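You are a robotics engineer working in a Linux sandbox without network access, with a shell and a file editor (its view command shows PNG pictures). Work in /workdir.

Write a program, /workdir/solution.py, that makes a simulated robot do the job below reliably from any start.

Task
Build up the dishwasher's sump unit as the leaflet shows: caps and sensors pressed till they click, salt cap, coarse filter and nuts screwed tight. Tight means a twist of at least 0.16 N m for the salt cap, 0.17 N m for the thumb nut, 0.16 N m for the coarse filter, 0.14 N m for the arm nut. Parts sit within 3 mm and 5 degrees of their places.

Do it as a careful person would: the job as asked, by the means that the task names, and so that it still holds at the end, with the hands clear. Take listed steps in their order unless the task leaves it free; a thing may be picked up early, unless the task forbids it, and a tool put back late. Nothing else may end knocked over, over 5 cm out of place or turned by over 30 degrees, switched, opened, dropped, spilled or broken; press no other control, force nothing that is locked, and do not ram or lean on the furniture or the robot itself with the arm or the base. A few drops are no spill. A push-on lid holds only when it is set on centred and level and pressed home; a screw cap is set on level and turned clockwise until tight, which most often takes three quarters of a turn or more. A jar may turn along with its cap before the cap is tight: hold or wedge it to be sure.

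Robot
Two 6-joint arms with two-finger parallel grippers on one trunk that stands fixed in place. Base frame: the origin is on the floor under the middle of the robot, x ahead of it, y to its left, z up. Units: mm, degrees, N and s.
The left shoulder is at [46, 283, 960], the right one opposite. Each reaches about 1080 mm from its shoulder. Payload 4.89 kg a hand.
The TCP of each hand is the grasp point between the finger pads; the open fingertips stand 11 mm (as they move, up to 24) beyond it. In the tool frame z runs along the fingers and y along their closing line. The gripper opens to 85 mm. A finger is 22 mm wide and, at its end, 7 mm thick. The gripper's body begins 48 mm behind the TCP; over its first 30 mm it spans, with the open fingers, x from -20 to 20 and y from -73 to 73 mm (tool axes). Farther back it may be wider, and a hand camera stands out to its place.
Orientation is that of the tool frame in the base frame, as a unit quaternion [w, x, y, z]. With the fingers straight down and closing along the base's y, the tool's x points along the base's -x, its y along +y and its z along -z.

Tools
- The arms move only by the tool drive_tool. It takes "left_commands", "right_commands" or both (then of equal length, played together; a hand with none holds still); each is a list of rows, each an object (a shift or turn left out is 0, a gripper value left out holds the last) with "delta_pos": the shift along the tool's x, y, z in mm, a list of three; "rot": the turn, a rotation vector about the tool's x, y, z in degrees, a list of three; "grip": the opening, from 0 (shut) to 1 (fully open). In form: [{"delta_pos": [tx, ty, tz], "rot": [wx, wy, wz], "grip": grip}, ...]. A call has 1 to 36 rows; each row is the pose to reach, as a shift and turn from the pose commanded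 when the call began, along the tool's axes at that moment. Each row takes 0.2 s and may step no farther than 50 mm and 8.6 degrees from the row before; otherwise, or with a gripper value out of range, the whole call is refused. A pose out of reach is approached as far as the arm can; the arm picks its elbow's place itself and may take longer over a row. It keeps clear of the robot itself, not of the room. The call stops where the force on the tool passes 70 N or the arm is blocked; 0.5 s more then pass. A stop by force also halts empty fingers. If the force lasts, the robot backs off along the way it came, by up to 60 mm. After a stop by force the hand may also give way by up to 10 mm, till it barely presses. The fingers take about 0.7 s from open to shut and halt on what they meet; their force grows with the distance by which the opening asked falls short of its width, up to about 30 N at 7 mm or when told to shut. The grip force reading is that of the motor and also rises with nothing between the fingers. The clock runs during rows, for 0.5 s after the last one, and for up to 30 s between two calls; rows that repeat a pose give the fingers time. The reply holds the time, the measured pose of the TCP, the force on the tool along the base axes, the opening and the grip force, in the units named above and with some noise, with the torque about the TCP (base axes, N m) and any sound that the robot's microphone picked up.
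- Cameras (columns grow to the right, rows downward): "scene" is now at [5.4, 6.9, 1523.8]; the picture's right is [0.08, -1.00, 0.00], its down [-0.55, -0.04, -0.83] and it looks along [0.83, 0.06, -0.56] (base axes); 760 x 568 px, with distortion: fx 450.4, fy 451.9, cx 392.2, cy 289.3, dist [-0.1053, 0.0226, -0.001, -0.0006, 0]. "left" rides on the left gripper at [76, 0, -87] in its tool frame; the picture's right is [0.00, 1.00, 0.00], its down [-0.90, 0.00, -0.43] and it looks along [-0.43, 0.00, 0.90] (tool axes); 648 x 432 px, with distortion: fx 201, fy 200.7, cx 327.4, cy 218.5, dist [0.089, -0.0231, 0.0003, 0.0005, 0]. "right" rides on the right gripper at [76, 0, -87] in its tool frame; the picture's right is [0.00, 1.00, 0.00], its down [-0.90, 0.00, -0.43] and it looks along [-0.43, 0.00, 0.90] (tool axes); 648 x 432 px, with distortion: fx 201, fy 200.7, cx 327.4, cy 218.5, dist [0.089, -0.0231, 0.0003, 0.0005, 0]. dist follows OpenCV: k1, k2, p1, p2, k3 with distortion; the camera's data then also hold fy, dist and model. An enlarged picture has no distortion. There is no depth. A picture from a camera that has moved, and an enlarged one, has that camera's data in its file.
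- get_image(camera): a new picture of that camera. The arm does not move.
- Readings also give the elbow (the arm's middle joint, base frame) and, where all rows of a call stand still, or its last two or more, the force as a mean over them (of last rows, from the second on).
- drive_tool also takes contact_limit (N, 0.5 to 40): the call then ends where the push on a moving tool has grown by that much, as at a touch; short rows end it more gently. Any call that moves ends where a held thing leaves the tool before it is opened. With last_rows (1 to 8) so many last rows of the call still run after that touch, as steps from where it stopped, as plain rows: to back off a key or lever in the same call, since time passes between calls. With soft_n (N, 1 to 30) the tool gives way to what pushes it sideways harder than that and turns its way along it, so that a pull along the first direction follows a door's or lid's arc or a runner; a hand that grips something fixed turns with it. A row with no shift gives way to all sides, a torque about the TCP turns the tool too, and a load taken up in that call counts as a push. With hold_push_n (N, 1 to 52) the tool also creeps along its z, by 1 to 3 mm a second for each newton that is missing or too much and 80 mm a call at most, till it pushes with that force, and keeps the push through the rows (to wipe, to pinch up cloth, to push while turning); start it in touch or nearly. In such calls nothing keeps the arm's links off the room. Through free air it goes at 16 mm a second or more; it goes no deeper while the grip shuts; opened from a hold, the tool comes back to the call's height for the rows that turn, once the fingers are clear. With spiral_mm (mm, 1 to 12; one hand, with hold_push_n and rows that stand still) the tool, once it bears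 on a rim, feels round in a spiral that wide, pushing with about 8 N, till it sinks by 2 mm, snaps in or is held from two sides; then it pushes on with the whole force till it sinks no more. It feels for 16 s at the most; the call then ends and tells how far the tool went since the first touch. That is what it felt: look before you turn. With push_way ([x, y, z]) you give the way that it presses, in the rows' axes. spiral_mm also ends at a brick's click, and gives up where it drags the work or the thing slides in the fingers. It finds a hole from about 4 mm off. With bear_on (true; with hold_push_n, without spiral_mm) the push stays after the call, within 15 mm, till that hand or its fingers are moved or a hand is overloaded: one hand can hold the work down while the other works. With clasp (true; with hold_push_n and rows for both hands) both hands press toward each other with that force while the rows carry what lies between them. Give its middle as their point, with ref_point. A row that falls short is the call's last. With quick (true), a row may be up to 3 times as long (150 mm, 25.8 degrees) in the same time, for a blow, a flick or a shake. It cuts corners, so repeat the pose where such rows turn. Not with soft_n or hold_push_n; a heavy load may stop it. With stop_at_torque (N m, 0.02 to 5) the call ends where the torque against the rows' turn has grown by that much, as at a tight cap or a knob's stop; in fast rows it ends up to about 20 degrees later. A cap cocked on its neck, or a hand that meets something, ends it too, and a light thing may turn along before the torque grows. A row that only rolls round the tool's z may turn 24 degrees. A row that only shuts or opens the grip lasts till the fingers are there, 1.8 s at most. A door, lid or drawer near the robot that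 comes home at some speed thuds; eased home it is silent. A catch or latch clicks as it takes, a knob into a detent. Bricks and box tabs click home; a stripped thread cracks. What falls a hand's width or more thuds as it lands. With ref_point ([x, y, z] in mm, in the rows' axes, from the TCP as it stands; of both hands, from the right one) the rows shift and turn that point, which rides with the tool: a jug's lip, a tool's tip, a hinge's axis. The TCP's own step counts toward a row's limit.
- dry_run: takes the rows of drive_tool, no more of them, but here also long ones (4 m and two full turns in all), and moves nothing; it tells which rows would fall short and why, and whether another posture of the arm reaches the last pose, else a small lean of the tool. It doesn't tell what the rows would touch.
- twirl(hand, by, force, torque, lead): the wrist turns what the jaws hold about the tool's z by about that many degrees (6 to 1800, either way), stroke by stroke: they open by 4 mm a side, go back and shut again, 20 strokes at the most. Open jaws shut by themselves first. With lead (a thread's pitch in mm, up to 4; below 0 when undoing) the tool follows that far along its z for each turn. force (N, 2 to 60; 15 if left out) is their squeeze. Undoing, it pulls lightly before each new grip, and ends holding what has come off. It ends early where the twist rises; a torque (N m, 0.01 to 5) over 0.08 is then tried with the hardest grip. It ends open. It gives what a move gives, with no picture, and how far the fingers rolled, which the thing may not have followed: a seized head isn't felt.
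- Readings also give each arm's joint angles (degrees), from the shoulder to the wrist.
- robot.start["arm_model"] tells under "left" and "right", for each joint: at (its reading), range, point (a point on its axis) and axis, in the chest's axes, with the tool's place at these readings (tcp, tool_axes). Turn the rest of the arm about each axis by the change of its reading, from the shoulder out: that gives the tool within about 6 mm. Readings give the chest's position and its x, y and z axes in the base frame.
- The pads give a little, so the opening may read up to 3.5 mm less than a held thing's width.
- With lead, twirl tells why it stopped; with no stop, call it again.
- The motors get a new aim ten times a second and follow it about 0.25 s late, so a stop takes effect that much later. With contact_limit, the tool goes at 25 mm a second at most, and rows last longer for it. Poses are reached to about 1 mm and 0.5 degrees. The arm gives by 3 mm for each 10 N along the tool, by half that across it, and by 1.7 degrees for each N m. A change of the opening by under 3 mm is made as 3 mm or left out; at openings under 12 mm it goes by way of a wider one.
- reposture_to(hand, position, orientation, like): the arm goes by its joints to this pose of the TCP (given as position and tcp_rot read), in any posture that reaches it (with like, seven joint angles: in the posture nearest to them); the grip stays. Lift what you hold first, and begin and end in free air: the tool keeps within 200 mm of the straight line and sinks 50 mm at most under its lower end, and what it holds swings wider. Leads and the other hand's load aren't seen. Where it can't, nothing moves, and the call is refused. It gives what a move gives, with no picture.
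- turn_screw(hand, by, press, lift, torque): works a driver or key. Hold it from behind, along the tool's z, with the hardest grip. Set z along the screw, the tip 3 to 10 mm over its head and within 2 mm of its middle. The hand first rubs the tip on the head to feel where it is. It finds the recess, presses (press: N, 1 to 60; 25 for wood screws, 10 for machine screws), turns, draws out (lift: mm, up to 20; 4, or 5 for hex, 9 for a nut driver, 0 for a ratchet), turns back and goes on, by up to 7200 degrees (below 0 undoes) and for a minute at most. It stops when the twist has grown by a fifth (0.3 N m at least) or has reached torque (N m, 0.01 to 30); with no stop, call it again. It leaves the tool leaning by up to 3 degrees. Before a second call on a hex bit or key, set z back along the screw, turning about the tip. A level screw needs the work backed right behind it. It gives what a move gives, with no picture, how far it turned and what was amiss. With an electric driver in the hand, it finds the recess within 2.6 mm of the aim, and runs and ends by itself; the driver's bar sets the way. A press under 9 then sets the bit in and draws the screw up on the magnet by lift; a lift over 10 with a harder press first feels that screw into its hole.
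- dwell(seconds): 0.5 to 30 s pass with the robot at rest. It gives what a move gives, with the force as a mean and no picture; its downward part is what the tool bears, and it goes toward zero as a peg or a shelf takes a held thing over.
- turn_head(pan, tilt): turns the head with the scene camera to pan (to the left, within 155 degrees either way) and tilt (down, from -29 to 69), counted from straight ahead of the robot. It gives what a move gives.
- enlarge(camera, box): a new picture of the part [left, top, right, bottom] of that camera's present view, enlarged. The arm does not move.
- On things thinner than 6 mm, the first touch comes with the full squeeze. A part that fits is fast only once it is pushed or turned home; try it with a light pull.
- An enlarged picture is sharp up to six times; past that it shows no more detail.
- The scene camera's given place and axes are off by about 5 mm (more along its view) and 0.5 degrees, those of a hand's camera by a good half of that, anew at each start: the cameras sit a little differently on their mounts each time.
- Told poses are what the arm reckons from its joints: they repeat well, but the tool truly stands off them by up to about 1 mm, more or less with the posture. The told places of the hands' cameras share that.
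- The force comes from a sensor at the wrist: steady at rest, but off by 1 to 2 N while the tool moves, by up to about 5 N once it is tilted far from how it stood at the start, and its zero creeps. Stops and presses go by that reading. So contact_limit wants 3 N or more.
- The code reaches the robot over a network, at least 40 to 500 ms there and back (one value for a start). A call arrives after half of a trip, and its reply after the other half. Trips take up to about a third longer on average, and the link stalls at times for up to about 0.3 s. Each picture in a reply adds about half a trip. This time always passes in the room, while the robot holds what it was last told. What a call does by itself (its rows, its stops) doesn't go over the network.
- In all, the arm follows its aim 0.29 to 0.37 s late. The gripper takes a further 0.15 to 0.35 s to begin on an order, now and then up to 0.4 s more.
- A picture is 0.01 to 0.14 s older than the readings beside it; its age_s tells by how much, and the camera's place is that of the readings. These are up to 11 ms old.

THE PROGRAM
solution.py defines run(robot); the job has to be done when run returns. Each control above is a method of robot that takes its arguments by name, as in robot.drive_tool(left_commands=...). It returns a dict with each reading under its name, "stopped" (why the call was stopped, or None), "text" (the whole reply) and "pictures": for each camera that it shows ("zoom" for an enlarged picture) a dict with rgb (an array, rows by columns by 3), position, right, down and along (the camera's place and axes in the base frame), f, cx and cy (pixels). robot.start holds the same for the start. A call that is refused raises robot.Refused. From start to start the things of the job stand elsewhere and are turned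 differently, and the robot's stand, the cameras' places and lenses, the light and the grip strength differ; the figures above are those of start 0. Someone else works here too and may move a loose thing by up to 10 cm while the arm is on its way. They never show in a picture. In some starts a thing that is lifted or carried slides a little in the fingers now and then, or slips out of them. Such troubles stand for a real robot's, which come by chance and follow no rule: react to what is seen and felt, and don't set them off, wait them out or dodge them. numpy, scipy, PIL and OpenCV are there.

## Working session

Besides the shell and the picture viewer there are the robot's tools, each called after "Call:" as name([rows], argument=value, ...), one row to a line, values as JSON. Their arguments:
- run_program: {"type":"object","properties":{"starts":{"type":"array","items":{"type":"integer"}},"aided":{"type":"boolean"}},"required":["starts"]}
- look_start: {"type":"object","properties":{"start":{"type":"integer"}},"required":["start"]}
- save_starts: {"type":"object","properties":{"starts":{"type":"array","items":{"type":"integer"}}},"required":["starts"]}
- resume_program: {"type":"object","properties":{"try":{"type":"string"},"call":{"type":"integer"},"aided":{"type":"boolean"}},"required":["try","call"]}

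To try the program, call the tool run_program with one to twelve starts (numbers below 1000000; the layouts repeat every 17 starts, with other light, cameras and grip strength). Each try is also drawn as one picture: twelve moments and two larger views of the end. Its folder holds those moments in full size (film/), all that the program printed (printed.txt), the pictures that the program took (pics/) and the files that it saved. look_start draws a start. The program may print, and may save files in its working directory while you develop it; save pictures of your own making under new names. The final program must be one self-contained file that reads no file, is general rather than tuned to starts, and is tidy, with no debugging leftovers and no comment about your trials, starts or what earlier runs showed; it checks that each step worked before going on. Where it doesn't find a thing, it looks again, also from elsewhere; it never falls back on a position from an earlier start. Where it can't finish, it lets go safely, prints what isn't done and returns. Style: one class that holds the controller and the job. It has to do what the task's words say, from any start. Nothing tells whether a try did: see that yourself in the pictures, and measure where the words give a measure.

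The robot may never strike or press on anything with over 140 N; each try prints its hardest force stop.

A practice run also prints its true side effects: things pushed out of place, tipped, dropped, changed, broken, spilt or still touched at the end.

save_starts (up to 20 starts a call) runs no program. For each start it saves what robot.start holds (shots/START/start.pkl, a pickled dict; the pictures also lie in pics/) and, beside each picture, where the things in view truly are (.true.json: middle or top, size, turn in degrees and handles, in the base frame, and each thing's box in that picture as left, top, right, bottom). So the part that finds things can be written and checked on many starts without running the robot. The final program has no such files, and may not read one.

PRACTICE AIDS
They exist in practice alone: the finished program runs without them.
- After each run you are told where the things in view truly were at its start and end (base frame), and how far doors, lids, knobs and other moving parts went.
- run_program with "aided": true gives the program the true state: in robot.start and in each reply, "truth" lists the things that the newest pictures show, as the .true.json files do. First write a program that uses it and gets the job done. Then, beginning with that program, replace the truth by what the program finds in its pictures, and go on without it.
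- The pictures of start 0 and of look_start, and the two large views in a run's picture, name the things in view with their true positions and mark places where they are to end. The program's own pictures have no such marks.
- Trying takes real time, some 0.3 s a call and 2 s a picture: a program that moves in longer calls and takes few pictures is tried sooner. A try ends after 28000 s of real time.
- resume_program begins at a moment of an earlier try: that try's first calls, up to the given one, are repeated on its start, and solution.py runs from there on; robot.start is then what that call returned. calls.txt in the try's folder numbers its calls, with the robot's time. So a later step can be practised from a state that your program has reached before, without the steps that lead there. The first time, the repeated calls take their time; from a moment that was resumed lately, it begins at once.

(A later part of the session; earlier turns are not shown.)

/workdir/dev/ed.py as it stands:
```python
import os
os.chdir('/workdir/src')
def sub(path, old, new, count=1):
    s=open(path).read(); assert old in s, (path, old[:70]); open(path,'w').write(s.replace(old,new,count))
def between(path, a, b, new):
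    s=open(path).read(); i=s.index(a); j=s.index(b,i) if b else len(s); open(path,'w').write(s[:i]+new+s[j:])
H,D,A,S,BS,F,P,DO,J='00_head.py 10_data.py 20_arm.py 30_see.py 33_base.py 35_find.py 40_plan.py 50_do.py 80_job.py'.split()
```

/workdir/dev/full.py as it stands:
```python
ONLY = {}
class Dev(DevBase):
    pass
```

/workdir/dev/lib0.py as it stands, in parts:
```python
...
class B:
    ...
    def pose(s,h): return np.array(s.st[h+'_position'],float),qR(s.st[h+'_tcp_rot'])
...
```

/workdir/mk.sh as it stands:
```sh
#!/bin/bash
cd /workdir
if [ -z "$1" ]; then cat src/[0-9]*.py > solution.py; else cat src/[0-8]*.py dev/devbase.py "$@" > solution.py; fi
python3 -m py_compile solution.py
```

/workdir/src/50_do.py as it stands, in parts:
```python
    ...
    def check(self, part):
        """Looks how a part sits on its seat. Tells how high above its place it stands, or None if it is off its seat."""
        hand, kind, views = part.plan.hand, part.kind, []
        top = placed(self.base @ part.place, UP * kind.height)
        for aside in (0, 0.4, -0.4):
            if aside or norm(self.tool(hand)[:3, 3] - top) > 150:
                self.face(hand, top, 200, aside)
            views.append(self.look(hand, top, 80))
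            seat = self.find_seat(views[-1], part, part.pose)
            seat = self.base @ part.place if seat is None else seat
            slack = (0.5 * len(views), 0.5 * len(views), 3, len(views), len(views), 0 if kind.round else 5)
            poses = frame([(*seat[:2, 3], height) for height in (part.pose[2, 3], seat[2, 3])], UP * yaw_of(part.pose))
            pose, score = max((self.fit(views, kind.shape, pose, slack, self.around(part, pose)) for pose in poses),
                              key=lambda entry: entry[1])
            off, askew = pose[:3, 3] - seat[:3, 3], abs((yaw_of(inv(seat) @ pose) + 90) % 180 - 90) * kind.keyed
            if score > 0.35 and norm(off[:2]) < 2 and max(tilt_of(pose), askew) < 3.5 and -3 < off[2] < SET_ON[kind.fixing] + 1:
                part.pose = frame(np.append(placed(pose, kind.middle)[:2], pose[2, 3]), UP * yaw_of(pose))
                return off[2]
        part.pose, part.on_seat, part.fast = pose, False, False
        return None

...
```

```bash
cd /workdir; export OMP_NUM_THREADS=1; cat > /tmp/e.py <<'E'
exec(open('/workdir/dev/ed.py').read())
sub(DO,"for height in (part.pose[2, 3], seat[2, 3])]","for height in (seat[2, 3], max(part.pose[2, 3], seat[2, 3]))]")
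E
python3 /tmp/e.py; ./mk.sh dev/full.py; timeout 280 python3 dev/mock.py 0 & timeout 280 python3 dev/mock.py 6; wait
```

```text
The sump unit is built.
6 sim time 770.5000000000011 ok
The sump unit is built.
0 sim time 832.4000000000018 ok
```

Call:
run_program(starts=[18,19,20,23,27,29,33,62])

```text
start 18: the program ran to its end; ended at 1518 s after 889 calls; force stops 0; side effects: none; picture: runs/016_start18/film.png
truly, at the start (base frame, mm): check valve middle [937.0, -56.0, 760.0], turned -174.0 degrees; float middle [782.0, 337.0, 757.0], turned -90.0 degrees; diverter disc middle [700.0, 419.0, 755.0], turned -76.0 degrees; diverter cover middle [845.0, 425.0, 789.0], turned -90.0 degrees; fine filter middle [848.0, -47.0, 777.0], turned -111.0 degrees; steel screen middle [748.0, -191.0, 754.0], turned -157.0 degrees; bearing ring middle [952.0, 567.0, 749.0], turned 31.0 degrees; spray arm middle [725.0, 150.0, 756.0], turned -90.0 degrees; valve cap middle [721.0, -46.0, 757.0], turned -177.0 degrees; soil sensor middle [885.0, 335.0, 765.0], turned -90.0 degrees; heat probe middle [835.0, 335.0, 768.0], turned -90.0 degrees; float dome middle [720.0, 350.0, 764.0], turned -90.0 degrees; salt cap middle [876.0, -165.0, 758.0], turned -145.0 degrees; thumb nut middle [747.0, 574.0, 752.0], turned -5.0 degrees; thumb nut middle [841.0, 554.0, 755.0], turned -146.0 degrees; coarse filter middle [973.0, -139.0, 778.0], turned 124.0 degrees
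truly, at the end (base frame, mm): check valve middle [943.0, 43.0, 806.0], turned 157.0 degrees; float middle [814.0, 262.0, 817.0], turned -60.0 degrees; diverter disc middle [893.0, 193.0, 815.0], turned -90.0 degrees; diverter cover middle [893.0, 193.0, 849.0], turned -90.0 degrees; fine filter middle [844.0, 90.0, 789.0], turned -100.0 degrees; steel screen middle [844.0, 90.0, 814.0], turned -137.0 degrees; bearing ring middle [893.0, 193.0, 860.0], turned -36.0 degrees; spray arm middle [894.0, 194.0, 872.0], turned -90.0 degrees; valve cap middle [943.0, 43.0, 818.0], turned -46.0 degrees; soil sensor middle [879.0, 263.0, 809.0], turned -90.0 degrees; heat probe middle [941.0, 263.0, 806.0], turned -100.0 degrees; float dome middle [815.0, 262.0, 825.0], turned -102.0 degrees; salt cap middle [943.0, 116.0, 818.0], turned 8.0 degrees; thumb nut middle [843.0, 194.0, 835.0], turned 83.0 degrees; thumb nut middle [943.0, 193.0, 835.0], turned 160.0 degrees; coarse filter middle [845.0, 90.0, 811.0], turned -15.0 degrees
Trouble: the diverter cover is not where it was.
The sump unit is built.

start 19: the program ran to its end; ended at 1706 s after 834 calls; force stops 0; side effects: none; picture: runs/016_start19/film.png
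truly, at the start (base frame, mm): check valve middle [821.0, -212.0, 760.0], turned 147.0 degrees; float middle [732.0, 187.0, 757.0], turned -90.0 degrees; diverter disc middle [678.0, 285.0, 755.0], turned -90.0 degrees; diverter cover middle [795.0, 275.0, 789.0], turned -90.0 degrees; fine filter middle [750.0, -200.0, 777.0], turned -90.0 degrees; steel screen middle [652.0, -319.0, 754.0], turned 11.0 degrees; bearing ring middle [835.0, 417.0, 749.0], turned 45.0 degrees; spray arm middle [675.0, 0.0, 756.0], turned -90.0 degrees; valve cap middle [684.0, -175.0, 757.0], turned -95.0 degrees; soil sensor middle [835.0, 185.0, 765.0], turned -90.0 degrees; heat probe middle [764.0, 175.0, 757.0], turned 172.0 degrees; float dome middle [907.0, 275.0, 764.0], turned 74.0 degrees; salt cap middle [787.0, -372.0, 758.0], turned -144.0 degrees; thumb nut middle [886.0, 385.0, 755.0], turned -32.0 degrees; thumb nut middle [778.0, 403.0, 755.0], turned 136.0 degrees; coarse filter middle [900.0, -301.0, 778.0], turned 58.0 degrees
truly, at the end (base frame, mm): check valve middle [890.0, -109.0, 806.0], turned 146.0 degrees; float middle [763.0, 109.0, 817.0], turned -70.0 degrees; diverter disc middle [840.0, 41.0, 815.0], turned -89.0 degrees; diverter cover middle [841.0, 41.0, 849.0], turned -90.0 degrees; fine filter middle [792.0, -63.0, 789.0], turned -76.0 degrees; steel screen middle [791.0, -63.0, 814.0], turned 31.0 degrees; bearing ring middle [841.0, 41.0, 860.0], turned -65.0 degrees; spray arm middle [841.0, 41.0, 872.0], turned -90.0 degrees; valve cap middle [890.0, -109.0, 818.0], turned -15.0 degrees; soil sensor middle [827.0, 111.0, 809.0], turned -90.0 degrees; heat probe middle [889.0, 111.0, 806.0], turned 68.0 degrees; float dome middle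 [763.0, 109.0, 825.0], turned 64.0 degrees; salt cap middle [890.0, -36.0, 818.0], turned 73.0 degrees; thumb nut middle [891.0, 41.0, 835.0], turned -85.0 degrees; thumb nut middle [791.0, 41.0, 835.0], turned 83.0 degrees; coarse filter middle [792.0, -63.0, 811.0], turned -155.0 degrees
The sump unit is built.

start 20: the program ran to its end; ended at 1830 s after 865 calls; force stops 0; side effects: none; picture: runs/016_start20/film.png
truly, at the start (base frame, mm): check valve middle [880.0, -135.0, 760.0], turned -90.0 degrees; float middle [782.0, 237.0, 757.0], turned -90.0 degrees; diverter disc middle [957.0, 380.0, 755.0], turned -48.0 degrees; diverter cover middle [845.0, 325.0, 789.0], turned -90.0 degrees; fine filter middle [800.0, -150.0, 777.0], turned -90.0 degrees; steel screen middle [796.0, -304.0, 754.0], turned 26.0 degrees; bearing ring middle [866.0, 465.0, 750.0], turned 174.0 degrees; spray arm middle [725.0, 50.0, 756.0], turned -90.0 degrees; valve cap middle [725.0, -135.0, 757.0], turned -90.0 degrees; soil sensor middle [885.0, 235.0, 765.0], turned -90.0 degrees; heat probe middle [821.0, 218.0, 757.0], turned 19.0 degrees; float dome middle [978.0, 278.0, 764.0], turned -81.0 degrees; salt cap middle [927.0, -322.0, 758.0], turned 71.0 degrees; thumb nut middle [860.0, 396.0, 755.0], turned 46.0 degrees; thumb nut middle [773.0, 445.0, 755.0], turned 167.0 degrees; coarse filter middle [968.0, -191.0, 778.0], turned -62.0 degrees
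truly, at the end (base frame, mm): check valve middle [942.0, -58.0, 806.0], turned -148.0 degrees; float middle [814.0, 160.0, 817.0], turned -70.0 degrees; diverter disc middle [892.0, 91.0, 815.0], turned -91.0 degrees; diverter cover middle [892.0, 91.0, 849.0], turned -90.0 degrees; fine filter middle [844.0, -12.0, 789.0], turned -81.0 degrees; steel screen middle [844.0, -12.0, 814.0], turned 45.0 degrees; bearing ring middle [892.0, 91.0, 860.0], turned -173.0 degrees; spray arm middle [893.0, 91.0, 872.0], turned 90.0 degrees; valve cap middle [942.0, -59.0, 818.0], turned 119.0 degrees; soil sensor middle [878.0, 161.0, 809.0], turned -101.0 degrees; heat probe middle [940.0, 161.0, 806.0], turned 88.0 degrees; float dome middle [814.0, 159.0, 825.0], turned -91.0 degrees; salt cap middle [942.0, 14.0, 818.0], turned -90.0 degrees; thumb nut middle [942.0, 91.0, 835.0], turned -6.0 degrees; thumb nut middle [842.0, 91.0, 835.0], turned 124.0 degrees; coarse filter middle [844.0, -13.0, 811.0], turned 163.0 degrees
The sump unit is built.

start 23: the program ran to its end; ended at 1597 s after 796 calls; force stops 0; side effects: none; picture: runs/016_start23/film.png
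truly, at the start (base frame, mm): check valve middle [876.0, -69.0, 760.0], turned 17.0 degrees; float middle [883.0, 291.0, 757.0], turned -74.0 degrees; diverter disc middle [652.0, 320.0, 755.0], turned -127.0 degrees; diverter cover middle [878.0, 372.0, 789.0], turned -105.0 degrees; fine filter middle [750.0, -100.0, 777.0], turned -90.0 degrees; steel screen middle [698.0, -237.0, 754.0], turned 51.0 degrees; bearing ring middle [840.0, 516.0, 750.0], turned -122.0 degrees; spray arm middle [675.0, 100.0, 756.0], turned -90.0 degrees; valve cap middle [670.0, -123.0, 757.0], turned -23.0 degrees; soil sensor middle [835.0, 285.0, 765.0], turned -90.0 degrees; heat probe middle [785.0, 285.0, 768.0], turned -90.0 degrees; float dome middle [745.0, 406.0, 764.0], turned -68.0 degrees; salt cap middle [931.0, -187.0, 758.0], turned 148.0 degrees; thumb nut middle [780.0, 530.0, 752.0], turned 0.0 degrees; thumb nut middle [725.0, 460.0, 755.0], turned -90.0 degrees; coarse filter middle [876.0, -274.0, 778.0], turned -146.0 degrees
truly, at the end (base frame, mm): float middle [764.0, 208.0, 817.0], turned -123.0 degrees; diverter disc middle [843.0, 140.0, 815.0], turned -90.0 degrees; diverter cover middle [842.0, 140.0, 849.0], turned -90.0 degrees; fine filter middle [793.0, 37.0, 789.0], turned -80.0 degrees; steel screen middle [793.0, 37.0, 814.0], turned 70.0 degrees; bearing ring middle [842.0, 139.0, 860.0], turned -24.0 degrees; spray arm middle [843.0, 140.0, 872.0], turned -91.0 degrees; valve cap middle [892.0, -10.0, 818.0], turned -14.0 degrees; soil sensor middle [829.0, 210.0, 809.0], turned -100.0 degrees; heat probe middle [891.0, 210.0, 806.0], turned -110.0 degrees; float dome middle [765.0, 209.0, 825.0], turned -88.0 degrees; salt cap middle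 [892.0, 63.0, 818.0], turned -7.0 degrees; thumb nut middle [792.0, 140.0, 835.0], turned 117.0 degrees; thumb nut middle [892.0, 140.0, 835.0], turned -173.0 degrees; coarse filter middle [794.0, 36.0, 811.0], turned 27.0 degrees; arm nut middle [842.0, 140.0, 888.0], turned 165.0 degrees
Trouble: the fingers missed the check valve.
The sump unit is built.

start 27: the program ran to its end; ended at 1694 s after 886 calls; force stops 0; side effects: none; picture: runs/016_start27/film.png
truly, at the start (base frame, mm): check valve middle [894.0, -118.0, 760.0], turned -149.0 degrees; float middle [732.0, 287.0, 757.0], turned -90.0 degrees; diverter disc middle [914.0, 443.0, 755.0], turned -57.0 degrees; diverter cover middle [795.0, 375.0, 789.0], turned -90.0 degrees; fine filter middle [750.0, -100.0, 777.0], turned -90.0 degrees; steel screen middle [661.0, -254.0, 754.0], turned -128.0 degrees; bearing ring middle [761.0, 514.0, 751.0], turned 110.0 degrees; spray arm middle [675.0, 100.0, 756.0], turned -90.0 degrees; valve cap middle [675.0, -85.0, 757.0], turned -90.0 degrees; soil sensor middle [835.0, 285.0, 765.0], turned -90.0 degrees; heat probe middle [765.0, 282.0, 757.0], turned -19.0 degrees; float dome middle [638.0, 320.0, 763.0], turned 130.0 degrees; salt cap middle [858.0, -317.0, 756.0], turned -140.0 degrees; thumb nut middle [673.0, 448.0, 755.0], turned -128.0 degrees; thumb nut middle [882.0, 517.0, 751.0], turned -174.0 degrees; coarse filter middle [825.0, -170.0, 778.0], turned -90.0 degrees
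truly, at the end (base frame, mm): check valve middle [892.0, -10.0, 806.0], turned -139.0 degrees; float middle [764.0, 208.0, 817.0], turned -70.0 degrees; diverter disc middle [842.0, 140.0, 815.0], turned -90.0 degrees; diverter cover middle [843.0, 140.0, 849.0], turned -90.0 degrees; fine filter middle [794.0, 36.0, 789.0], turned -81.0 degrees; steel screen middle [793.0, 36.0, 814.0], turned -108.0 degrees; bearing ring middle [843.0, 139.0, 860.0], turned 5.0 degrees; spray arm middle [842.0, 139.0, 872.0], turned -90.0 degrees; valve cap middle [892.0, -10.0, 819.0], turned -90.0 degrees; soil sensor middle [829.0, 210.0, 809.0], turned -100.0 degrees; heat probe middle [891.0, 210.0, 806.0], turned 69.0 degrees; float dome middle [765.0, 208.0, 825.0], turned 123.0 degrees; salt cap middle [892.0, 63.0, 818.0], turned 56.0 degrees; thumb nut middle [893.0, 140.0, 835.0], turned -179.0 degrees; thumb nut middle [793.0, 140.0, 835.0], turned 74.0 degrees; coarse filter middle [794.0, 36.0, 811.0], turned 27.0 degrees
The sump unit is built.

start 29: the program ran to its end; ended at 1889 s after 1014 calls; force stops 0; side effects: none; picture: runs/016_start29/film.png
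truly, at the start (base frame, mm): check valve middle [952.0, -102.0, 760.0], turned -21.0 degrees; float middle [782.0, 287.0, 757.0], turned -90.0 degrees; diverter disc middle [728.0, 385.0, 755.0], turned -90.0 degrees; diverter cover middle [845.0, 375.0, 789.0], turned -90.0 degrees; fine filter middle [800.0, -100.0, 777.0], turned -90.0 degrees; steel screen middle [751.0, -249.0, 754.0], turned -152.0 degrees; bearing ring middle [919.0, 453.0, 752.0], turned 143.0 degrees; spray arm middle [725.0, 100.0, 756.0], turned -90.0 degrees; valve cap middle [736.0, -96.0, 757.0], turned -110.0 degrees; soil sensor middle [885.0, 285.0, 765.0], turned -90.0 degrees; heat probe middle [835.0, 285.0, 768.0], turned -90.0 degrees; float dome middle [720.0, 300.0, 764.0], turned -90.0 degrees; salt cap middle [969.0, -162.0, 758.0], turned 22.0 degrees; thumb nut middle [940.0, 523.0, 752.0], turned 180.0 degrees; thumb nut middle [783.0, 482.0, 755.0], turned 103.0 degrees; coarse filter middle [926.0, -275.0, 778.0], turned 63.0 degrees
truly, at the end (base frame, mm): check valve middle [941.0, -9.0, 806.0], turned -142.0 degrees; float middle [814.0, 209.0, 817.0], turned -71.0 degrees; diverter disc middle [892.0, 141.0, 815.0], turned -90.0 degrees; diverter cover middle [892.0, 142.0, 849.0], turned -90.0 degrees; fine filter middle [843.0, 38.0, 789.0], turned -81.0 degrees; steel screen middle [844.0, 37.0, 814.0], turned -133.0 degrees; bearing ring middle [892.0, 142.0, 860.0], turned 124.0 degrees; spray arm middle [892.0, 141.0, 872.0], turned 90.0 degrees; valve cap middle [941.0, -9.0, 818.0], turned 85.0 degrees; soil sensor middle [878.0, 211.0, 809.0], turned -90.0 degrees; heat probe middle [940.0, 211.0, 806.0], turned 40.0 degrees; float dome middle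 [814.0, 210.0, 825.0], turned -100.0 degrees; salt cap middle [942.0, 64.0, 818.0], turned 178.0 degrees; thumb nut middle [842.0, 141.0, 835.0], turned -98.0 degrees; thumb nut middle [942.0, 141.0, 835.0], turned 41.0 degrees; coarse filter middle [843.0, 37.0, 811.0], turned -152.0 degrees
Trouble: the fingers missed the check valve.
Trouble: the left hand stopped short: stopped in row 3 (left hand): the held thing left the tool; the commanded pose is now the measured one.
The sump unit is built.

start 33: the program ran to its end; ended at 2271 s after 1135 calls; force stops 0; side effects: none; picture: runs/016_start33/film.png
truly, at the start (base frame, mm): check valve middle [992.0, -38.0, 760.0], turned 120.0 degrees; float middle [832.0, 337.0, 757.0], turned -90.0 degrees; diverter disc middle [836.0, 411.0, 755.0], turned -161.0 degrees; diverter cover middle [950.0, 439.0, 789.0], turned -114.0 degrees; fine filter middle [850.0, -50.0, 777.0], turned -90.0 degrees; steel screen middle [820.0, -218.0, 754.0], turned -9.0 degrees; bearing ring middle [934.0, 537.0, 752.0], turned 82.0 degrees; spray arm middle [775.0, 150.0, 756.0], turned -90.0 degrees; valve cap middle [775.0, -35.0, 757.0], turned -90.0 degrees; soil sensor middle [935.0, 335.0, 765.0], turned -90.0 degrees; heat probe middle [885.0, 335.0, 768.0], turned -90.0 degrees; float dome middle [754.0, 361.0, 764.0], turned 139.0 degrees; salt cap middle [953.0, -237.0, 758.0], turned -55.0 degrees; thumb nut middle [801.0, 575.0, 752.0], turned 4.0 degrees; thumb nut middle [825.0, 510.0, 755.0], turned -90.0 degrees; coarse filter middle [962.0, -136.0, 778.0], turned -172.0 degrees
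truly, at the end (base frame, mm): float middle [863.0, 258.0, 817.0], turned -60.0 degrees; diverter disc middle [941.0, 190.0, 815.0], turned -90.0 degrees; diverter cover middle [942.0, 190.0, 849.0], turned -91.0 degrees; fine filter middle [892.0, 87.0, 789.0], turned -80.0 degrees; steel screen middle [892.0, 87.0, 814.0], turned -140.0 degrees; bearing ring middle [942.0, 190.0, 860.0], turned 10.0 degrees; spray arm middle [942.0, 190.0, 872.0], turned -90.0 degrees; valve cap middle [990.0, 40.0, 818.0], turned -178.0 degrees; soil sensor middle [928.0, 260.0, 809.0], turned -90.0 degrees; heat probe middle [990.0, 260.0, 806.0], turned -71.0 degrees; float dome middle [864.0, 259.0, 825.0], turned 129.0 degrees; salt cap middle [990.0, 113.0, 818.0], turned 85.0 degrees; thumb nut middle [891.0, 191.0, 835.0], turned 144.0 degrees; thumb nut middle [991.0, 190.0, 835.0], turned 62.0 degrees; coarse filter middle [892.0, 87.0, 811.0], turned 4.0 degrees; arm nut middle [942.0, 190.0, 888.0], turned -121.0 degrees
Trouble: the left hand stopped short: stopped in row 6 (left hand): the held thing left the tool; the commanded pose is now the measured one.
Trouble: the thumb nut is not where it was.
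The sump unit is built.

start 62: the program ran to its end; ended at 1359 s after 745 calls; force stops 0; side effects: none; picture: runs/016_start62/film.png
truly, at the start (base frame, mm): check valve middle [840.0, -168.0, 760.0], turned -126.0 degrees; float middle [686.0, 234.0, 757.0], turned -134.0 degrees; diverter disc middle [666.0, 305.0, 755.0], turned 102.0 degrees; diverter cover middle [795.0, 325.0, 789.0], turned -90.0 degrees; fine filter middle [750.0, -150.0, 777.0], turned -90.0 degrees; steel screen middle [662.0, -264.0, 754.0], turned -14.0 degrees; bearing ring middle [896.0, 432.0, 752.0], turned -116.0 degrees; spray arm middle [675.0, 50.0, 756.0], turned -90.0 degrees; valve cap middle [688.0, -137.0, 757.0], turned 22.0 degrees; soil sensor middle [835.0, 235.0, 765.0], turned -90.0 degrees; heat probe middle [785.0, 235.0, 768.0], turned -90.0 degrees; float dome middle [917.0, 287.0, 764.0], turned -124.0 degrees; salt cap middle [805.0, -281.0, 758.0], turned 111.0 degrees; thumb nut middle [813.0, 399.0, 755.0], turned 142.0 degrees; thumb nut middle [809.0, 453.0, 755.0], turned -115.0 degrees; coarse filter middle [910.0, -284.0, 778.0], turned -143.0 degrees
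truly, at the end (base frame, mm): check valve middle [891.0, -59.0, 806.0], turned -116.0 degrees; float middle [764.0, 159.0, 817.0], turned -145.0 degrees; diverter disc middle [842.0, 92.0, 815.0], turned 90.0 degrees; diverter cover middle [842.0, 92.0, 849.0], turned -90.0 degrees; fine filter middle [793.0, -13.0, 789.0], turned -80.0 degrees; steel screen middle [794.0, -12.0, 814.0], turned 6.0 degrees; bearing ring middle [842.0, 92.0, 860.0], turned -137.0 degrees; spray arm middle [842.0, 92.0, 872.0], turned -90.0 degrees; valve cap middle [892.0, -58.0, 819.0], turned 32.0 degrees; soil sensor middle [828.0, 162.0, 809.0], turned -100.0 degrees; heat probe middle [890.0, 161.0, 806.0], turned -110.0 degrees; float dome middle [764.0, 160.0, 825.0], turned -134.0 degrees; salt cap middle [892.0, 14.0, 818.0], turned -47.0 degrees; thumb nut middle [792.0, 92.0, 835.0], turned 99.0 degrees; thumb nut middle [892.0, 91.0, 835.0], turned -157.0 degrees; coarse filter middle [794.0, -12.0, 811.0], turned 25.0 degrees
Trouble: the salt cap is not where it was.
The sump unit is built.
```

```bash
cd /workdir; cp solution.py /tmp/sol_016.py; for d in runs/016_*; do echo $d $(stat -c %y $d/v/001.png | cut -c12-19) $(stat -c %y $d/log.txt | cut -c12-19); done; python3 dev/brief.py '016_start1[89]' 016_start20 016_start23
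```

```text
runs/016_start18 18:26:03 19:24:05
runs/016_start19 18:26:06 19:26:12
runs/016_start20 18:26:05 19:30:16
runs/016_start23 18:26:03 19:22:04
runs/016_start27 18:25:18 19:29:03
runs/016_start29 18:25:18 19:36:52
runs/016_start33 18:25:19 19:49:17
runs/016_start62 18:25:18 19:19:16
## 016_start18 grip 33.2 l0.84 r0.83 survey 0 v18-29 ['float', 'check valve', 'float dome', 'valve cap', 'heat probe'] cand:filter:49 cpu11 i cand:nut:44 ring:40 ring:33 cpu18 I(nut v34-36 t34.0 0.86) I(ring v38-40 t21.6 0.93) I(nut v42-44 t89.7 0.61) 
0 float #74 t125: i p(l28 L0 m11) v-0.9 c[-1.3] 
1 check valve #95 t152: i p(r20 L30 m6) v1.9 c[-0.3] 
2 float dome #117 t184: i p(l43 L0 m12) v1.5 c[0.9] ok c[-0.2] 
3 valve cap #146 t226: i p(l35 L20 m9) v1.6 c[2.1] ok c[0.7] 
4 heat probe #176 t276: i p(l18 L0 m12) v20.8 v1.2 c[1.0] ok c[0.0] 
5 soil sensor #205 t317: i p(l24 L0 m12) v14.7 v1.6 c[1.2] ok c[0.4] 
6 salt cap #234 t354: i p(l48 L30 m8) v5.1 c[-0.5] s(l L15 120) T0.06/20 T0.06/20 T0.05/20 T0.04/20 T0.25/15 ok c[0.2] 
7 diverter disc #311 t485: i p(l16 L0 m11) v0.4 c[-0.1] 
8 diverter cover #331 t510: i p(l28 L0 m12) MISHAP 338 the diverter cover is not where it was I(cover v119-121 NONE 0.00) survey 0 v122-133 ['diverter cover'] cand: cand: i p(l28 L0 m12) v0.5 c[0.3] 
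9 thumb nut #387 t580: i p(l24 L10 m11) v10.3 v9.4 v7.3 c[6.0] s(l L5 90) T0.24/64 ok c[-0.1] 
10 thumb nut #513 t821: I(nut v154-156 t89.7 0.64) p(l24 L40 m7) v-2.4 i p(l24 L0 m12) v6.3 c[5.5] s(l L10 140) T0.03/20 T0.03/20 T0.21/64 ok c[-0.2] 
11 fine filter #638 t1076: i p(l50 L10 m9) v0.5 c[-0.7] 
12 steel screen #663 t1118: i p(l58 L10 m9) v0.1 c[-0.5] 
13 coarse filter #685 t1153: i p(r58 L20 m6) v6.8 c[5.0] s(l L0 160) s(l L0 160) s(l L0 160) T0.26/11 ok c[1.3] 
14 bearing ring #733 t1232: I(ring v194-196 t20.5 0.93) p(l30 L10 m9) v-1.8 i p(l30 L0 m11) v-0.1 c[0.1] 
15 spray arm #774 t1289: i p(l35 L0 m8) v-0.0 c[-0.1] 
16 arm nut #795 t1319: I(nut v216-218 t28.9 0.88) p(l28 L0 m10) v-3.1 i p(l28 L0 m12) v7.7 c[7.4] s(l L0 160) T0.29/16 ok c[-0.1] end t 1518 undone 0
## 016_start19 grip 36.2 l0.85 r0.87 survey 0 v18-29 ['float', 'check valve', 'float dome', 'valve cap', 'heat probe'] cand:filter:48 cpu11 i cand:ring:45 probe:36 ring:36 nut:26 probe:25 nut:24 nut:24 nut:24 cpu27 I(nut v34-36 t29.0 0.83) I(ring v38-40 t23.4 0.79) I(probe v42-44 t89.5 0.78) 
0 float #74 t153: i p(l28 L0 m11) v-0.6 c[-0.7] 
1 check valve #95 t189: i p(r20 L0 m11) v15.4 v-0.8 c[0.2] 
2 float dome #124 t236: i p(l43 L0 m12) v1.5 c[1.3] ok c[0.3] 
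3 valve cap #153 t289: i p(r35 L0 m11) v1.0 c[1.5] ok c[0.1] 
4 heat probe #182 t342: I(probe v80-82 t89.6 0.77) p- p(l7.6 L80 m4) v-3.0 I(probe v86-88 t89.7 0.77) p(l18 L60 m3) v19.4 v19.3 v19.3 v0.7 c[1.1] ok c[-0.1] 
5 soil sensor #242 t454: i p(l24 L0 m12) v14.8 v1.1 c[1.4] ok c[0.3] 
6 salt cap #271 t502: i p(r48 L10 m11) v5.9 c[6.1] s(r L15 150) T0.28/8 ok c[0.2] 
7 diverter disc #314 t602: i p(l16 L0 m11) v-0.1 c[-0.2] 
8 diverter cover #335 t638: i p(l28 L0 m12) v0.4 c[0.1] 
9 thumb nut #357 t673: i p(l24 L10 m11) v6.4 c[6.2] s(l L10 80) T0.32/23 ok c[0.0] 
10 thumb nut #475 t940: i p(l24 L0 m12) v6.1 c[6.0] s(r L10 140) T0.29/35 ok c[0.0] 
11 fine filter #561 t1164: I(filter v150-152 NONE 0.00) survey 0 v153-164 ['fine filter'] cand: cand: i p(r50 L0 m11) v-0.1 c[-0.4] 
12 steel screen #609 t1240: i p(r58 L0 m11) v0.6 c[-0.2] 
13 coarse filter #629 t1272: i p(r12 L0 m10) v4.5 c[4.6] s(r L0 160) s(r L0 160) T0.26/15 ok c[1.2] 
14 bearing ring #670 t1344: I(ring v191-193 t21.4 0.82) p(l30 L0 m9) v-1.8 i p(l30 L0 m11) v20.4 v-3.9 c[0.2] 
15 spray arm #718 t1430: i p(l35 L0 m7) v-0.8 c[-0.3] 
16 arm nut #742 t1476: I(nut v213-215 t26.9 0.83) p(l28 L0 m10) v-2.7 i p(l28 L0 m12) v7.6 c[7.7] s(l L0 160) T0.24/7 ok c[0.3] end t 1706 undone 0
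## 016_start20 grip 40.9 l0.83 r0.83 survey 0 v18-29 ['float', 'check valve', 'float dome', 'valve cap', 'heat probe'] cand:filter:47 screen:43 cpu11 i i i cand:probe:44 valve:42 nut:39 filter:34 valve:30 valve:29 valve:29 nut:26 valve:24 nut:22 cpu50 I(nut v40-42 t23.4 0.84) I(ring v44-46 t26.3 0.72) I(probe v48-50 t88.8 0.70) i i 
0 float #95 t202: i p(l28 L0 m11) v-0.2 c[-1.0] 
1 check valve #117 t240: i p(r20 L20 m8) v14.7 v0.7 c[-0.2] 
2 float dome #140 t283: i p(l43 L10 m11) v1.4 c[1.1] ok c[-0.1] 
3 valve cap #170 t340: i p(r35 L20 m9) v1.1 c[1.5] ok c[0.5] 
4 heat probe #198 t394: I(probe v93-95 t88.8 0.67) p- p(l18 L100 m4) v-2.6 I(probe v99-101 t90.3 0.75) p(l18 L50 m4) v19.6 v19.4 v1.6 c[2.0] ok c[0.9] 
5 soil sensor #257 t510: i p(l24 L0 m12) v1.2 c[1.4] ok c[0.1] 
6 salt cap #285 t559: i p(r48 L20 m9) v6.2 c[6.0] s(l L30 110) T0.58/7 ok c[0.1] 
7 diverter disc #332 t670: i p(l16 L0 m10) v0.0 c[-0.2] 
8 diverter cover #352 t705: i p(l28 L0 m11) v0.2 c[0.2] 
9 thumb nut #374 t742: i p(l24 L10 m10) v6.8 c[6.2] s(l L15 60) T0.28/23 ok c[0.0] 
10 thumb nut #519 t1058: i p(l24 L0 m12) v5.8 c[6.1] s(l L10 140) T0.34/23 ok c[-0.2] 
11 fine filter #601 t1276: i p(r50 L0 m11) v45.6 v0.3 c[-0.3] 
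12 steel screen #626 t1323: i p(r58 L0 m11) v9.6 v-0.6 c[-0.7] 
13 coarse filter #648 t1359: i p(r58 L10 m7) v6.2 c[4.9] s(l L0 160) s(l L0 160) s(l L0 160) T0.26/16 ok c[0.3] 
14 bearing ring #696 t1452: I(ring v188-190 t23.0 0.71) p(l30 L0 m9) v-2.3 i p(l30 L10 m8) v-0.1 c[-0.1] 
15 spray arm #737 t1529: i p(l35 L0 m7) v-0.2 c[-0.3] 
16 arm nut #759 t1575: I(nut v210-212 t21.3 0.85) p(l28 L0 m10) v-2.5 i p(l28 L10 m10) v7.6 c[7.2] s(l L5 120) T0.24/11 ok c[-0.3] end t 1830 undone 0
## 016_start23 grip 33.0 l0.87 r0.87 survey 0 v18-29 ['float', 'check valve', 'float dome', 'valve cap', 'heat probe'] cand:sensor:49 cpu10 i cand:nut:46 nut:24 cpu37 I(ring v34-36 t24.1 0.84) i I(nut v41-43 t89.7 0.65) 
0 float #74 t158: i p(l28 L0 m11) v-0.2 c[-1.2] 
1 check valve #95 t191: i p(r20 L10 m9) MISHAP 106 the fingers missed the check valve I(valve v57-59 NONE 0.00) survey 0 v60-71 ['check valve'] cand: cand: i p(r20 L10 m9) v15.5 v0.2 c[-0.2] 
2 float dome #155 t289: i p(l43 L0 m12) v1.3 c[1.1] ok c[0.1] 
3 valve cap #184 t339: i p(r35 L10 m11) v1.3 c[1.3] ok c[-0.1] 
4 heat probe #212 t386: i p(l18 L0 m12) v1.4 c[1.1] ok c[-0.3] 
5 soil sensor #241 t434: i p(l24 L0 m12) v1.9 c[1.3] ok c[0.1] 
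6 salt cap #269 t476: i p(r48 L20 m9) v5.7 c[6.0] s(l L5 150) T0.26/11 ok c[0.2] 
7 diverter disc #314 t576: i p(l16 L0 m11) v0.4 c[0.0] 
8 diverter cover #334 t607: i p(l28 L0 m12) v0.2 c[0.0] 
9 thumb nut #356 t641: i p(l24 L0 m12) v6.1 c[5.9] s(l L0 120) T0.02/20 T0.26/64 ok c[-0.1] 
10 thumb nut #461 t878: I(nut v151-153 t89.8 0.66) p(l24 L50 m5) v-2.2 i p(l24 L0 m12) v7.0 c[5.9] s(l L10 140) T0.30/32 ok c[-0.2] 
11 fine filter #564 t1135: i p(l50 L0 m11) v-0.0 c[-0.5] 
12 steel screen #589 t1183: i p(r58 L0 m11) v-0.1 c[-0.3] 
13 coarse filter #610 t1217: i p(r12 L0 m10) v4.8 c[5.2] s(r L0 160) s(r L0 160) s(r L0 160) T0.27/12 ok c[2.4] 
14 bearing ring #656 t1294: I(ring v191-193 t22.2 0.90) p(l30 L10 m9) v-2.2 i p(l30 L0 m11) v20.5 v-3.2 c[-0.0] 
15 spray arm #702 t1375: i p(l35 L0 m7) v-0.9 c[-0.3] 
16 arm nut #723 t1410: i p(l28 L0 m12) v7.4 c[7.2] s(l L0 160) T0.24/8 ok c[-0.2] end t 1597 undone 0
```

```bash
cd /workdir; python3 dev/brief.py '016_start2[79]' 016_start33 016_start62
```

```text
## 016_start27 grip 26.0 l0.84 r0.86 survey 0 v18-29 ['float', 'check valve', 'float dome', 'valve cap', 'heat probe'] cand:filter:49 cpu11 i cand:cap:45 ring:45 probe:40 cap:35 nut:29 nut:28 nut:28 cap:25 dome:22 nut:20 cpu55 I(dome v34-36 t21.2 0.87) I(nut v38-40 t30.5 0.82) I(ring v42-44 t29.3 0.80) I(cap v46-48 t17.1 0.82) I(nut v50-52 t49.7 0.77) I(probe v54-56 t89.3 0.69) 
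0 float #97 t182: i p(l28 L0 m11) v-0.3 c[-0.9] 
1 check valve #118 t214: i p(r20 L10 m10) v14.6 v-0.4 c[0.1] 
2 float dome #147 t257: I(dome v74-76 t21.1 0.86) p(l43 L0 m10) v-2.1 i p(l43 L0 m12) v1.4 c[0.7] ok c[-0.3] 
3 valve cap #195 t337: i p(r35 L10 m11) v0.9 c[1.5] ok c[1.5] 
4 heat probe #223 t380: I(probe v98-100 t89.1 0.69) p- p- I(probe v102-104 t89.9 0.75) p- p(l18 L90 m8) v-2.3 I(probe v108-110 t90.0 0.77) p(l18 L50 m4) v19.8 v19.9 v0.1 c[1.3] ok c[0.4] 
5 soil sensor #293 t510: i p(l24 L0 m12) v1.3 c[1.7] ok c[0.5] 
6 salt cap #321 t551: I(cap v129-131 t17.0 0.83) p(r48 L0 m10) v-1.5 i p(r48 L20 m9) v6.1 c[6.5] s(l L5 160) T0.28/15 ok c[0.3] 
7 diverter disc #386 t686: i p(l16 L0 m11) v-0.0 c[-0.2] 
8 diverter cover #406 t715: i p(l28 L0 m12) v0.3 c[0.2] 
9 thumb nut #428 t748: i p(l24 L0 m12) v5.9 c[5.6] s(l L0 120) T0.02/20 T0.25/64 ok c[0.1] 
10 thumb nut #533 t979: I(nut v169-171 t44.3 0.75) p(l24 L0 m9) v-1.7 i p(l24 L0 m12) v6.2 c[6.1] s(l L10 140) T0.27/15 ok c[0.1] 
11 fine filter #633 t1216: i p(l50 L0 m11) v-0.1 c[-0.4] 
12 steel screen #658 t1262: i p(r58 L0 m11) v-0.3 c[-0.4] 
13 coarse filter #679 t1294: i p(r12 L0 m10) v5.0 c[5.6] s(r L0 160) s(r L0 160) s(r L0 160) T0.25/11 ok c[2.2] 
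14 bearing ring #725 t1369: I(ring v209-211 t25.7 0.86) p(l30 L0 m9) v-1.2 i p(l30 L0 m11) v-0.0 c[0.0] 
15 spray arm #767 t1439: i p(l35 L0 m7) v-0.2 c[-0.1] 
16 arm nut #788 t1472: I(nut v231-233 t26.8 0.83) p(l28 L10 m10) v-2.0 i p(l28 L0 m12) v8.5 c[6.9] s(l L0 160) T0.23/27 ok c[-0.2] end t 1694 undone 0
## 016_start29 grip 41.0 l0.85 r0.84 survey 0 v18-29 ['float', 'check valve', 'float dome', 'valve cap', 'heat probe'] cand:filter:47 cpu11 i cand:nut:39 nut:26 cpu18 I(nut v34-36 t89.3 0.66) 
0 float #60 t114: i p(l28 L0 m11) v-0.0 c[-1.0] 
1 check valve #81 t146: i p(r20 L20 m8) MISHAP 92 the fingers missed the check valve I(valve v50-52 NONE 0.00) survey 0 v53-64 ['check valve'] cand: cand: i p(r20 L20 m8) v1.5 c[0.7] 
2 float dome #140 t233: i p(l43 L0 m12) v1.5 c[1.3] ok c[-0.0] 
3 valve cap #169 t281: i p(r35 L20 m9) v1.4 c[2.6] ok c[0.9] 
4 heat probe #197 t330: i p(l18 L10 m10) v19.8 v19.7 v0.7 c[0.8] ok c[0.0] 
5 soil sensor #233 t389: FORGOT thumb nut [102] i survey 0 v105-116 ['thumb nut'] cand: cand:nut:43 nut:38 nut:22 cpu17 I(nut v118-120 t89.2 0.62) i p(l24 L0 m12) v14.7 v14.2 v14.4 v1.3 c[1.5] ok c[0.3] 
6 salt cap #299 t498: i p(r48 L30 m8) v10.2 v10.2 v2.8 c[-0.4] s(l L15 80) T0.14/64 T0.06/20 T0.04/20 T0.06/20 T0.11/60 T0.05/20 T0.27/11 ok c[0.1] 
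7 diverter disc #423 t699: i p(l16 L0 m11) v0.3 c[-0.3] 
8 diverter cover #443 t728: i p(l28 L0 m12) v2.5 v2.5 v4.9 v3.2 v2.8 v2.6 !480 the left tool went since the first touch: [0.1, 0.1, 0.0] | stopped in row 3 (left hand): it sank and be v3.1 i p(l28 L0 m12) v30.7 v30.5 v30.3 v30.3 !512 the left tool went since the first touch: [-3.7, 3.6, -5.2] | stopped in row 3 (left hand): it sank and  v31.0 v30.1 !520 the left tool went since the first touch: [-2.1, 5.7, -25.4] | stopped in row 3 (left hand): it sank and v0.9 i p(l28 L0 m12) v0.3 c[0.1] 
9 thumb nut #550 t938: i p(l24 L10 m10) !562 stopped in row 3 (left hand): the held thing left the tool; the commanded pose is now the measured one MISHAP 562 the left hand stopped short: stopped in row 3 (left hand): the held thing left the tool; the commanded pose is now the measured one i p(l24 L10 m10) v6.4 c[6.2] s(l L10 70) T0.26/16 ok c[-0.1] 
10 thumb nut #689 t1221: I(nut v198-200 t89.4 0.68) p(l24 L60 m4) v-2.5 i p(l24 L0 m12) v6.3 c[6.2] s(l L10 140) T0.28/35 ok c[-0.1] 
11 fine filter #796 t1470: i p(r50 L10 m9) v0.3 c[-0.8] 
12 steel screen #820 t1509: i p(r58 L10 m9) v-0.0 c[-0.3] 
13 coarse filter #840 t1538: i p(r12 L10 m9) v4.3 c[4.0] s(l L0 160) s(l L0 160) T0.25/11 ok c[0.7] 
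14 bearing ring #881 t1612: i p(l30 L0 m11) v17.6 v-4.3 c[0.6] 
15 spray arm #909 t1655: i p(l35 L0 m5) v11.1 v10.8 v-0.6 c[-0.5] 
16 arm nut #940 t1704: i p(l28 L0 m12) v7.7 c[7.4] s(l L0 160) T0.25/11 ok c[0.1] end t 1889 undone 0
## 016_start33 grip 37.4 l0.84 r0.84 survey 0 v18-29 ['float', 'check valve', 'float dome', 'valve cap', 'heat probe'] cand:filter:44 cpu10 i cand:nut:41 cpu17 I(nut v34-36 t89.4 0.63) 
0 float #60 t131: i p(l28 L0 m11) v-0.8 c[-0.7] 
1 check valve #81 t167: i p(r20 L40 m2) v6.3 v1.5 c[0.1] 
2 float dome #103 t210: i p(l43 L0 m12) v5.4 v1.5 c[0.6] ok c[-0.3] 
3 valve cap #133 t266: i p(l35 L30 m8) v0.5 c[2.3] ok c[1.4] 
4 heat probe #163 t333: i p(l18 L10 m10) v19.3 v19.2 v1.1 c[0.5] ok c[-0.4] 
5 soil sensor #198 t394: i p(l24 L0 m12) v1.7 c[1.8] ok c[0.3] 
6 salt cap #226 t441: i p(r48 L50 m5) v5.7 c[2.6] s(l L30 100) T0.01/20 T0.03/20 T0.01/20 T0.00/20 T0.00/20 T0.43/23 ok c[0.0] 
7 diverter disc #315 t621: i p(l16 L10 m8) v9.2 v-4.0 c[-0.4] 
8 diverter cover #340 t664: i p(l28 L10 m11) v27.4 v0.4 c[0.2] 
9 thumb nut #364 t707: i p(l24 L20 m9) v6.1 c[4.5] s(l L15 40) T0.02/20 T0.02/20 T0.01/20 T0.05/20 T0.02/20 T0.03/20 T0.01/20 T0.00/20 T0.03/20 T0.02/20 T0.03/20 T0.03/20 T0.07/20 T0.04/20 T0.04/20 T0.03/20 T0.27/27 ok c[0.1] 
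10 thumb nut #684 t1288: I(nut v126-128 t89.6 0.66) p(l24 L50 m5) v-0.1 i p(l24 L0 m12) !716 heard: thud | stopped in row 6 (left hand): the held thing left the tool; the commanded pose is now the  MISHAP 716 the left hand stopped short: stopped in row 6 (left hand): the held thing left the tool; the commanded pose is now the measured one I(nut v137-139 NONE 0.00) survey 0 v140-151 ['thumb nut'] cand: cand:nut:39 cpu9 I(nut v153-155 t89.6 0.66) I(nut v157-159 t89.7 0.65) p(l24 L60 m5) v-2.8 i p(l24 L0 m12) MISHAP 779 the thumb nut is not where it was I(nut v167-169 NONE 0.00) survey 0 v170-181 ['thumb nut'] cand: cand: i p(l24 L0 m12) v6.6 c[5.6] s(l L10 140) T0.03/20 T0.24/63 ok c[-0.2] 
11 fine filter #905 t1760: i p(l50 L10 m9) v0.1 c[-0.5] 
12 steel screen #930 t1812: i p(r58 L20 m6) v0.5 c[-0.0] 
13 coarse filter #951 t1853: i p(r12 L20 m7) v5.0 c[5.8] s(l L0 160) s(l L0 160) s(l L0 160) T0.27/11 ok c[2.0] 
14 bearing ring #998 t1948: i p(l30 L10 m8) v0.3 c[0.1] 
15 spray arm #1020 t1988: i p(l35 L20 m-3) v12.2 v-3.5 c[-0.4] 
16 arm nut #1044 t2031: i p(l28 L10 m10) v7.3 c[7.8] s(l L10 110) T0.25/8 ok c[-0.3] end t 2271 undone 0
## 016_start62 grip 23.9 l0.82 r0.86 survey 0 v18-29 ['float', 'check valve', 'float dome', 'valve cap', 'heat probe'] cand:cpu10 cand:cpu35 i 
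0 float #52 t99: i p(l28 L0 m11) v-0.2 c[-0.7] 
1 check valve #74 t130: i p(r20 L10 m10) v0.1 c[-0.0] 
2 float dome #96 t162: i p(l43 L0 m12) v1.1 c[0.6] ok c[-0.6] 
3 valve cap #125 t208: i p(r35 L10 m11) v1.3 c[1.6] ok c[1.8] 
4 heat probe #152 t248: i p(l18 L0 m12) v20.1 v19.7 v19.8 v1.6 c[0.9] ok c[-0.3] 
5 soil sensor #189 t303: i p(l24 L0 m12) v1.1 c[1.6] ok c[0.4] 
6 salt cap #217 t343: i p(r48 L10 m11) MISHAP 225 the salt cap is not where it was I(cap v92-94 NONE 0.44) survey 0 v95-106 ['salt cap'] cand: cand: i p(r48 L10 m11) v5.7 c[5.8] s(l L15 130) T0.26/16 ok c[-0.0] 
7 diverter disc #297 t480: i p(l16 L0 m11) v0.2 c[-0.1] 
8 diverter cover #317 t508: i p(l28 L0 m12) v0.0 c[0.4] 
9 thumb nut #339 t539: i p(l24 L0 m11) v6.5 c[6.1] s(l L0 120) T0.24/63 ok c[0.2] 
10 thumb nut #440 t762: i p(l24 L0 m12) v6.3 c[6.1] s(l L10 140) T0.26/64 ok c[0.1] 
11 fine filter #532 t971: i p(r50 L0 m11) v0.2 c[-0.2] 
12 steel screen #556 t1009: i p(r58 L0 m11) v0.2 c[-0.0] 
13 coarse filter #576 t1037: i p(r12 L0 m10) v4.4 c[5.4] s(r L0 160) s(r L0 160) s(r L0 160) T0.28/12 ok c[1.1] 
14 bearing ring #622 t1109: i p(l30 L0 m11) v0.2 c[-0.7] 
15 spray arm #645 t1145: i p(l35 L0 m7) v11.5 v-3.3 c[-0.2] 
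16 arm nut #668 t1180: i p(l28 L0 m12) v7.8 c[6.9] s(l L0 160) T0.25/23 ok c[-0.4] end t 1359 undone 0
```

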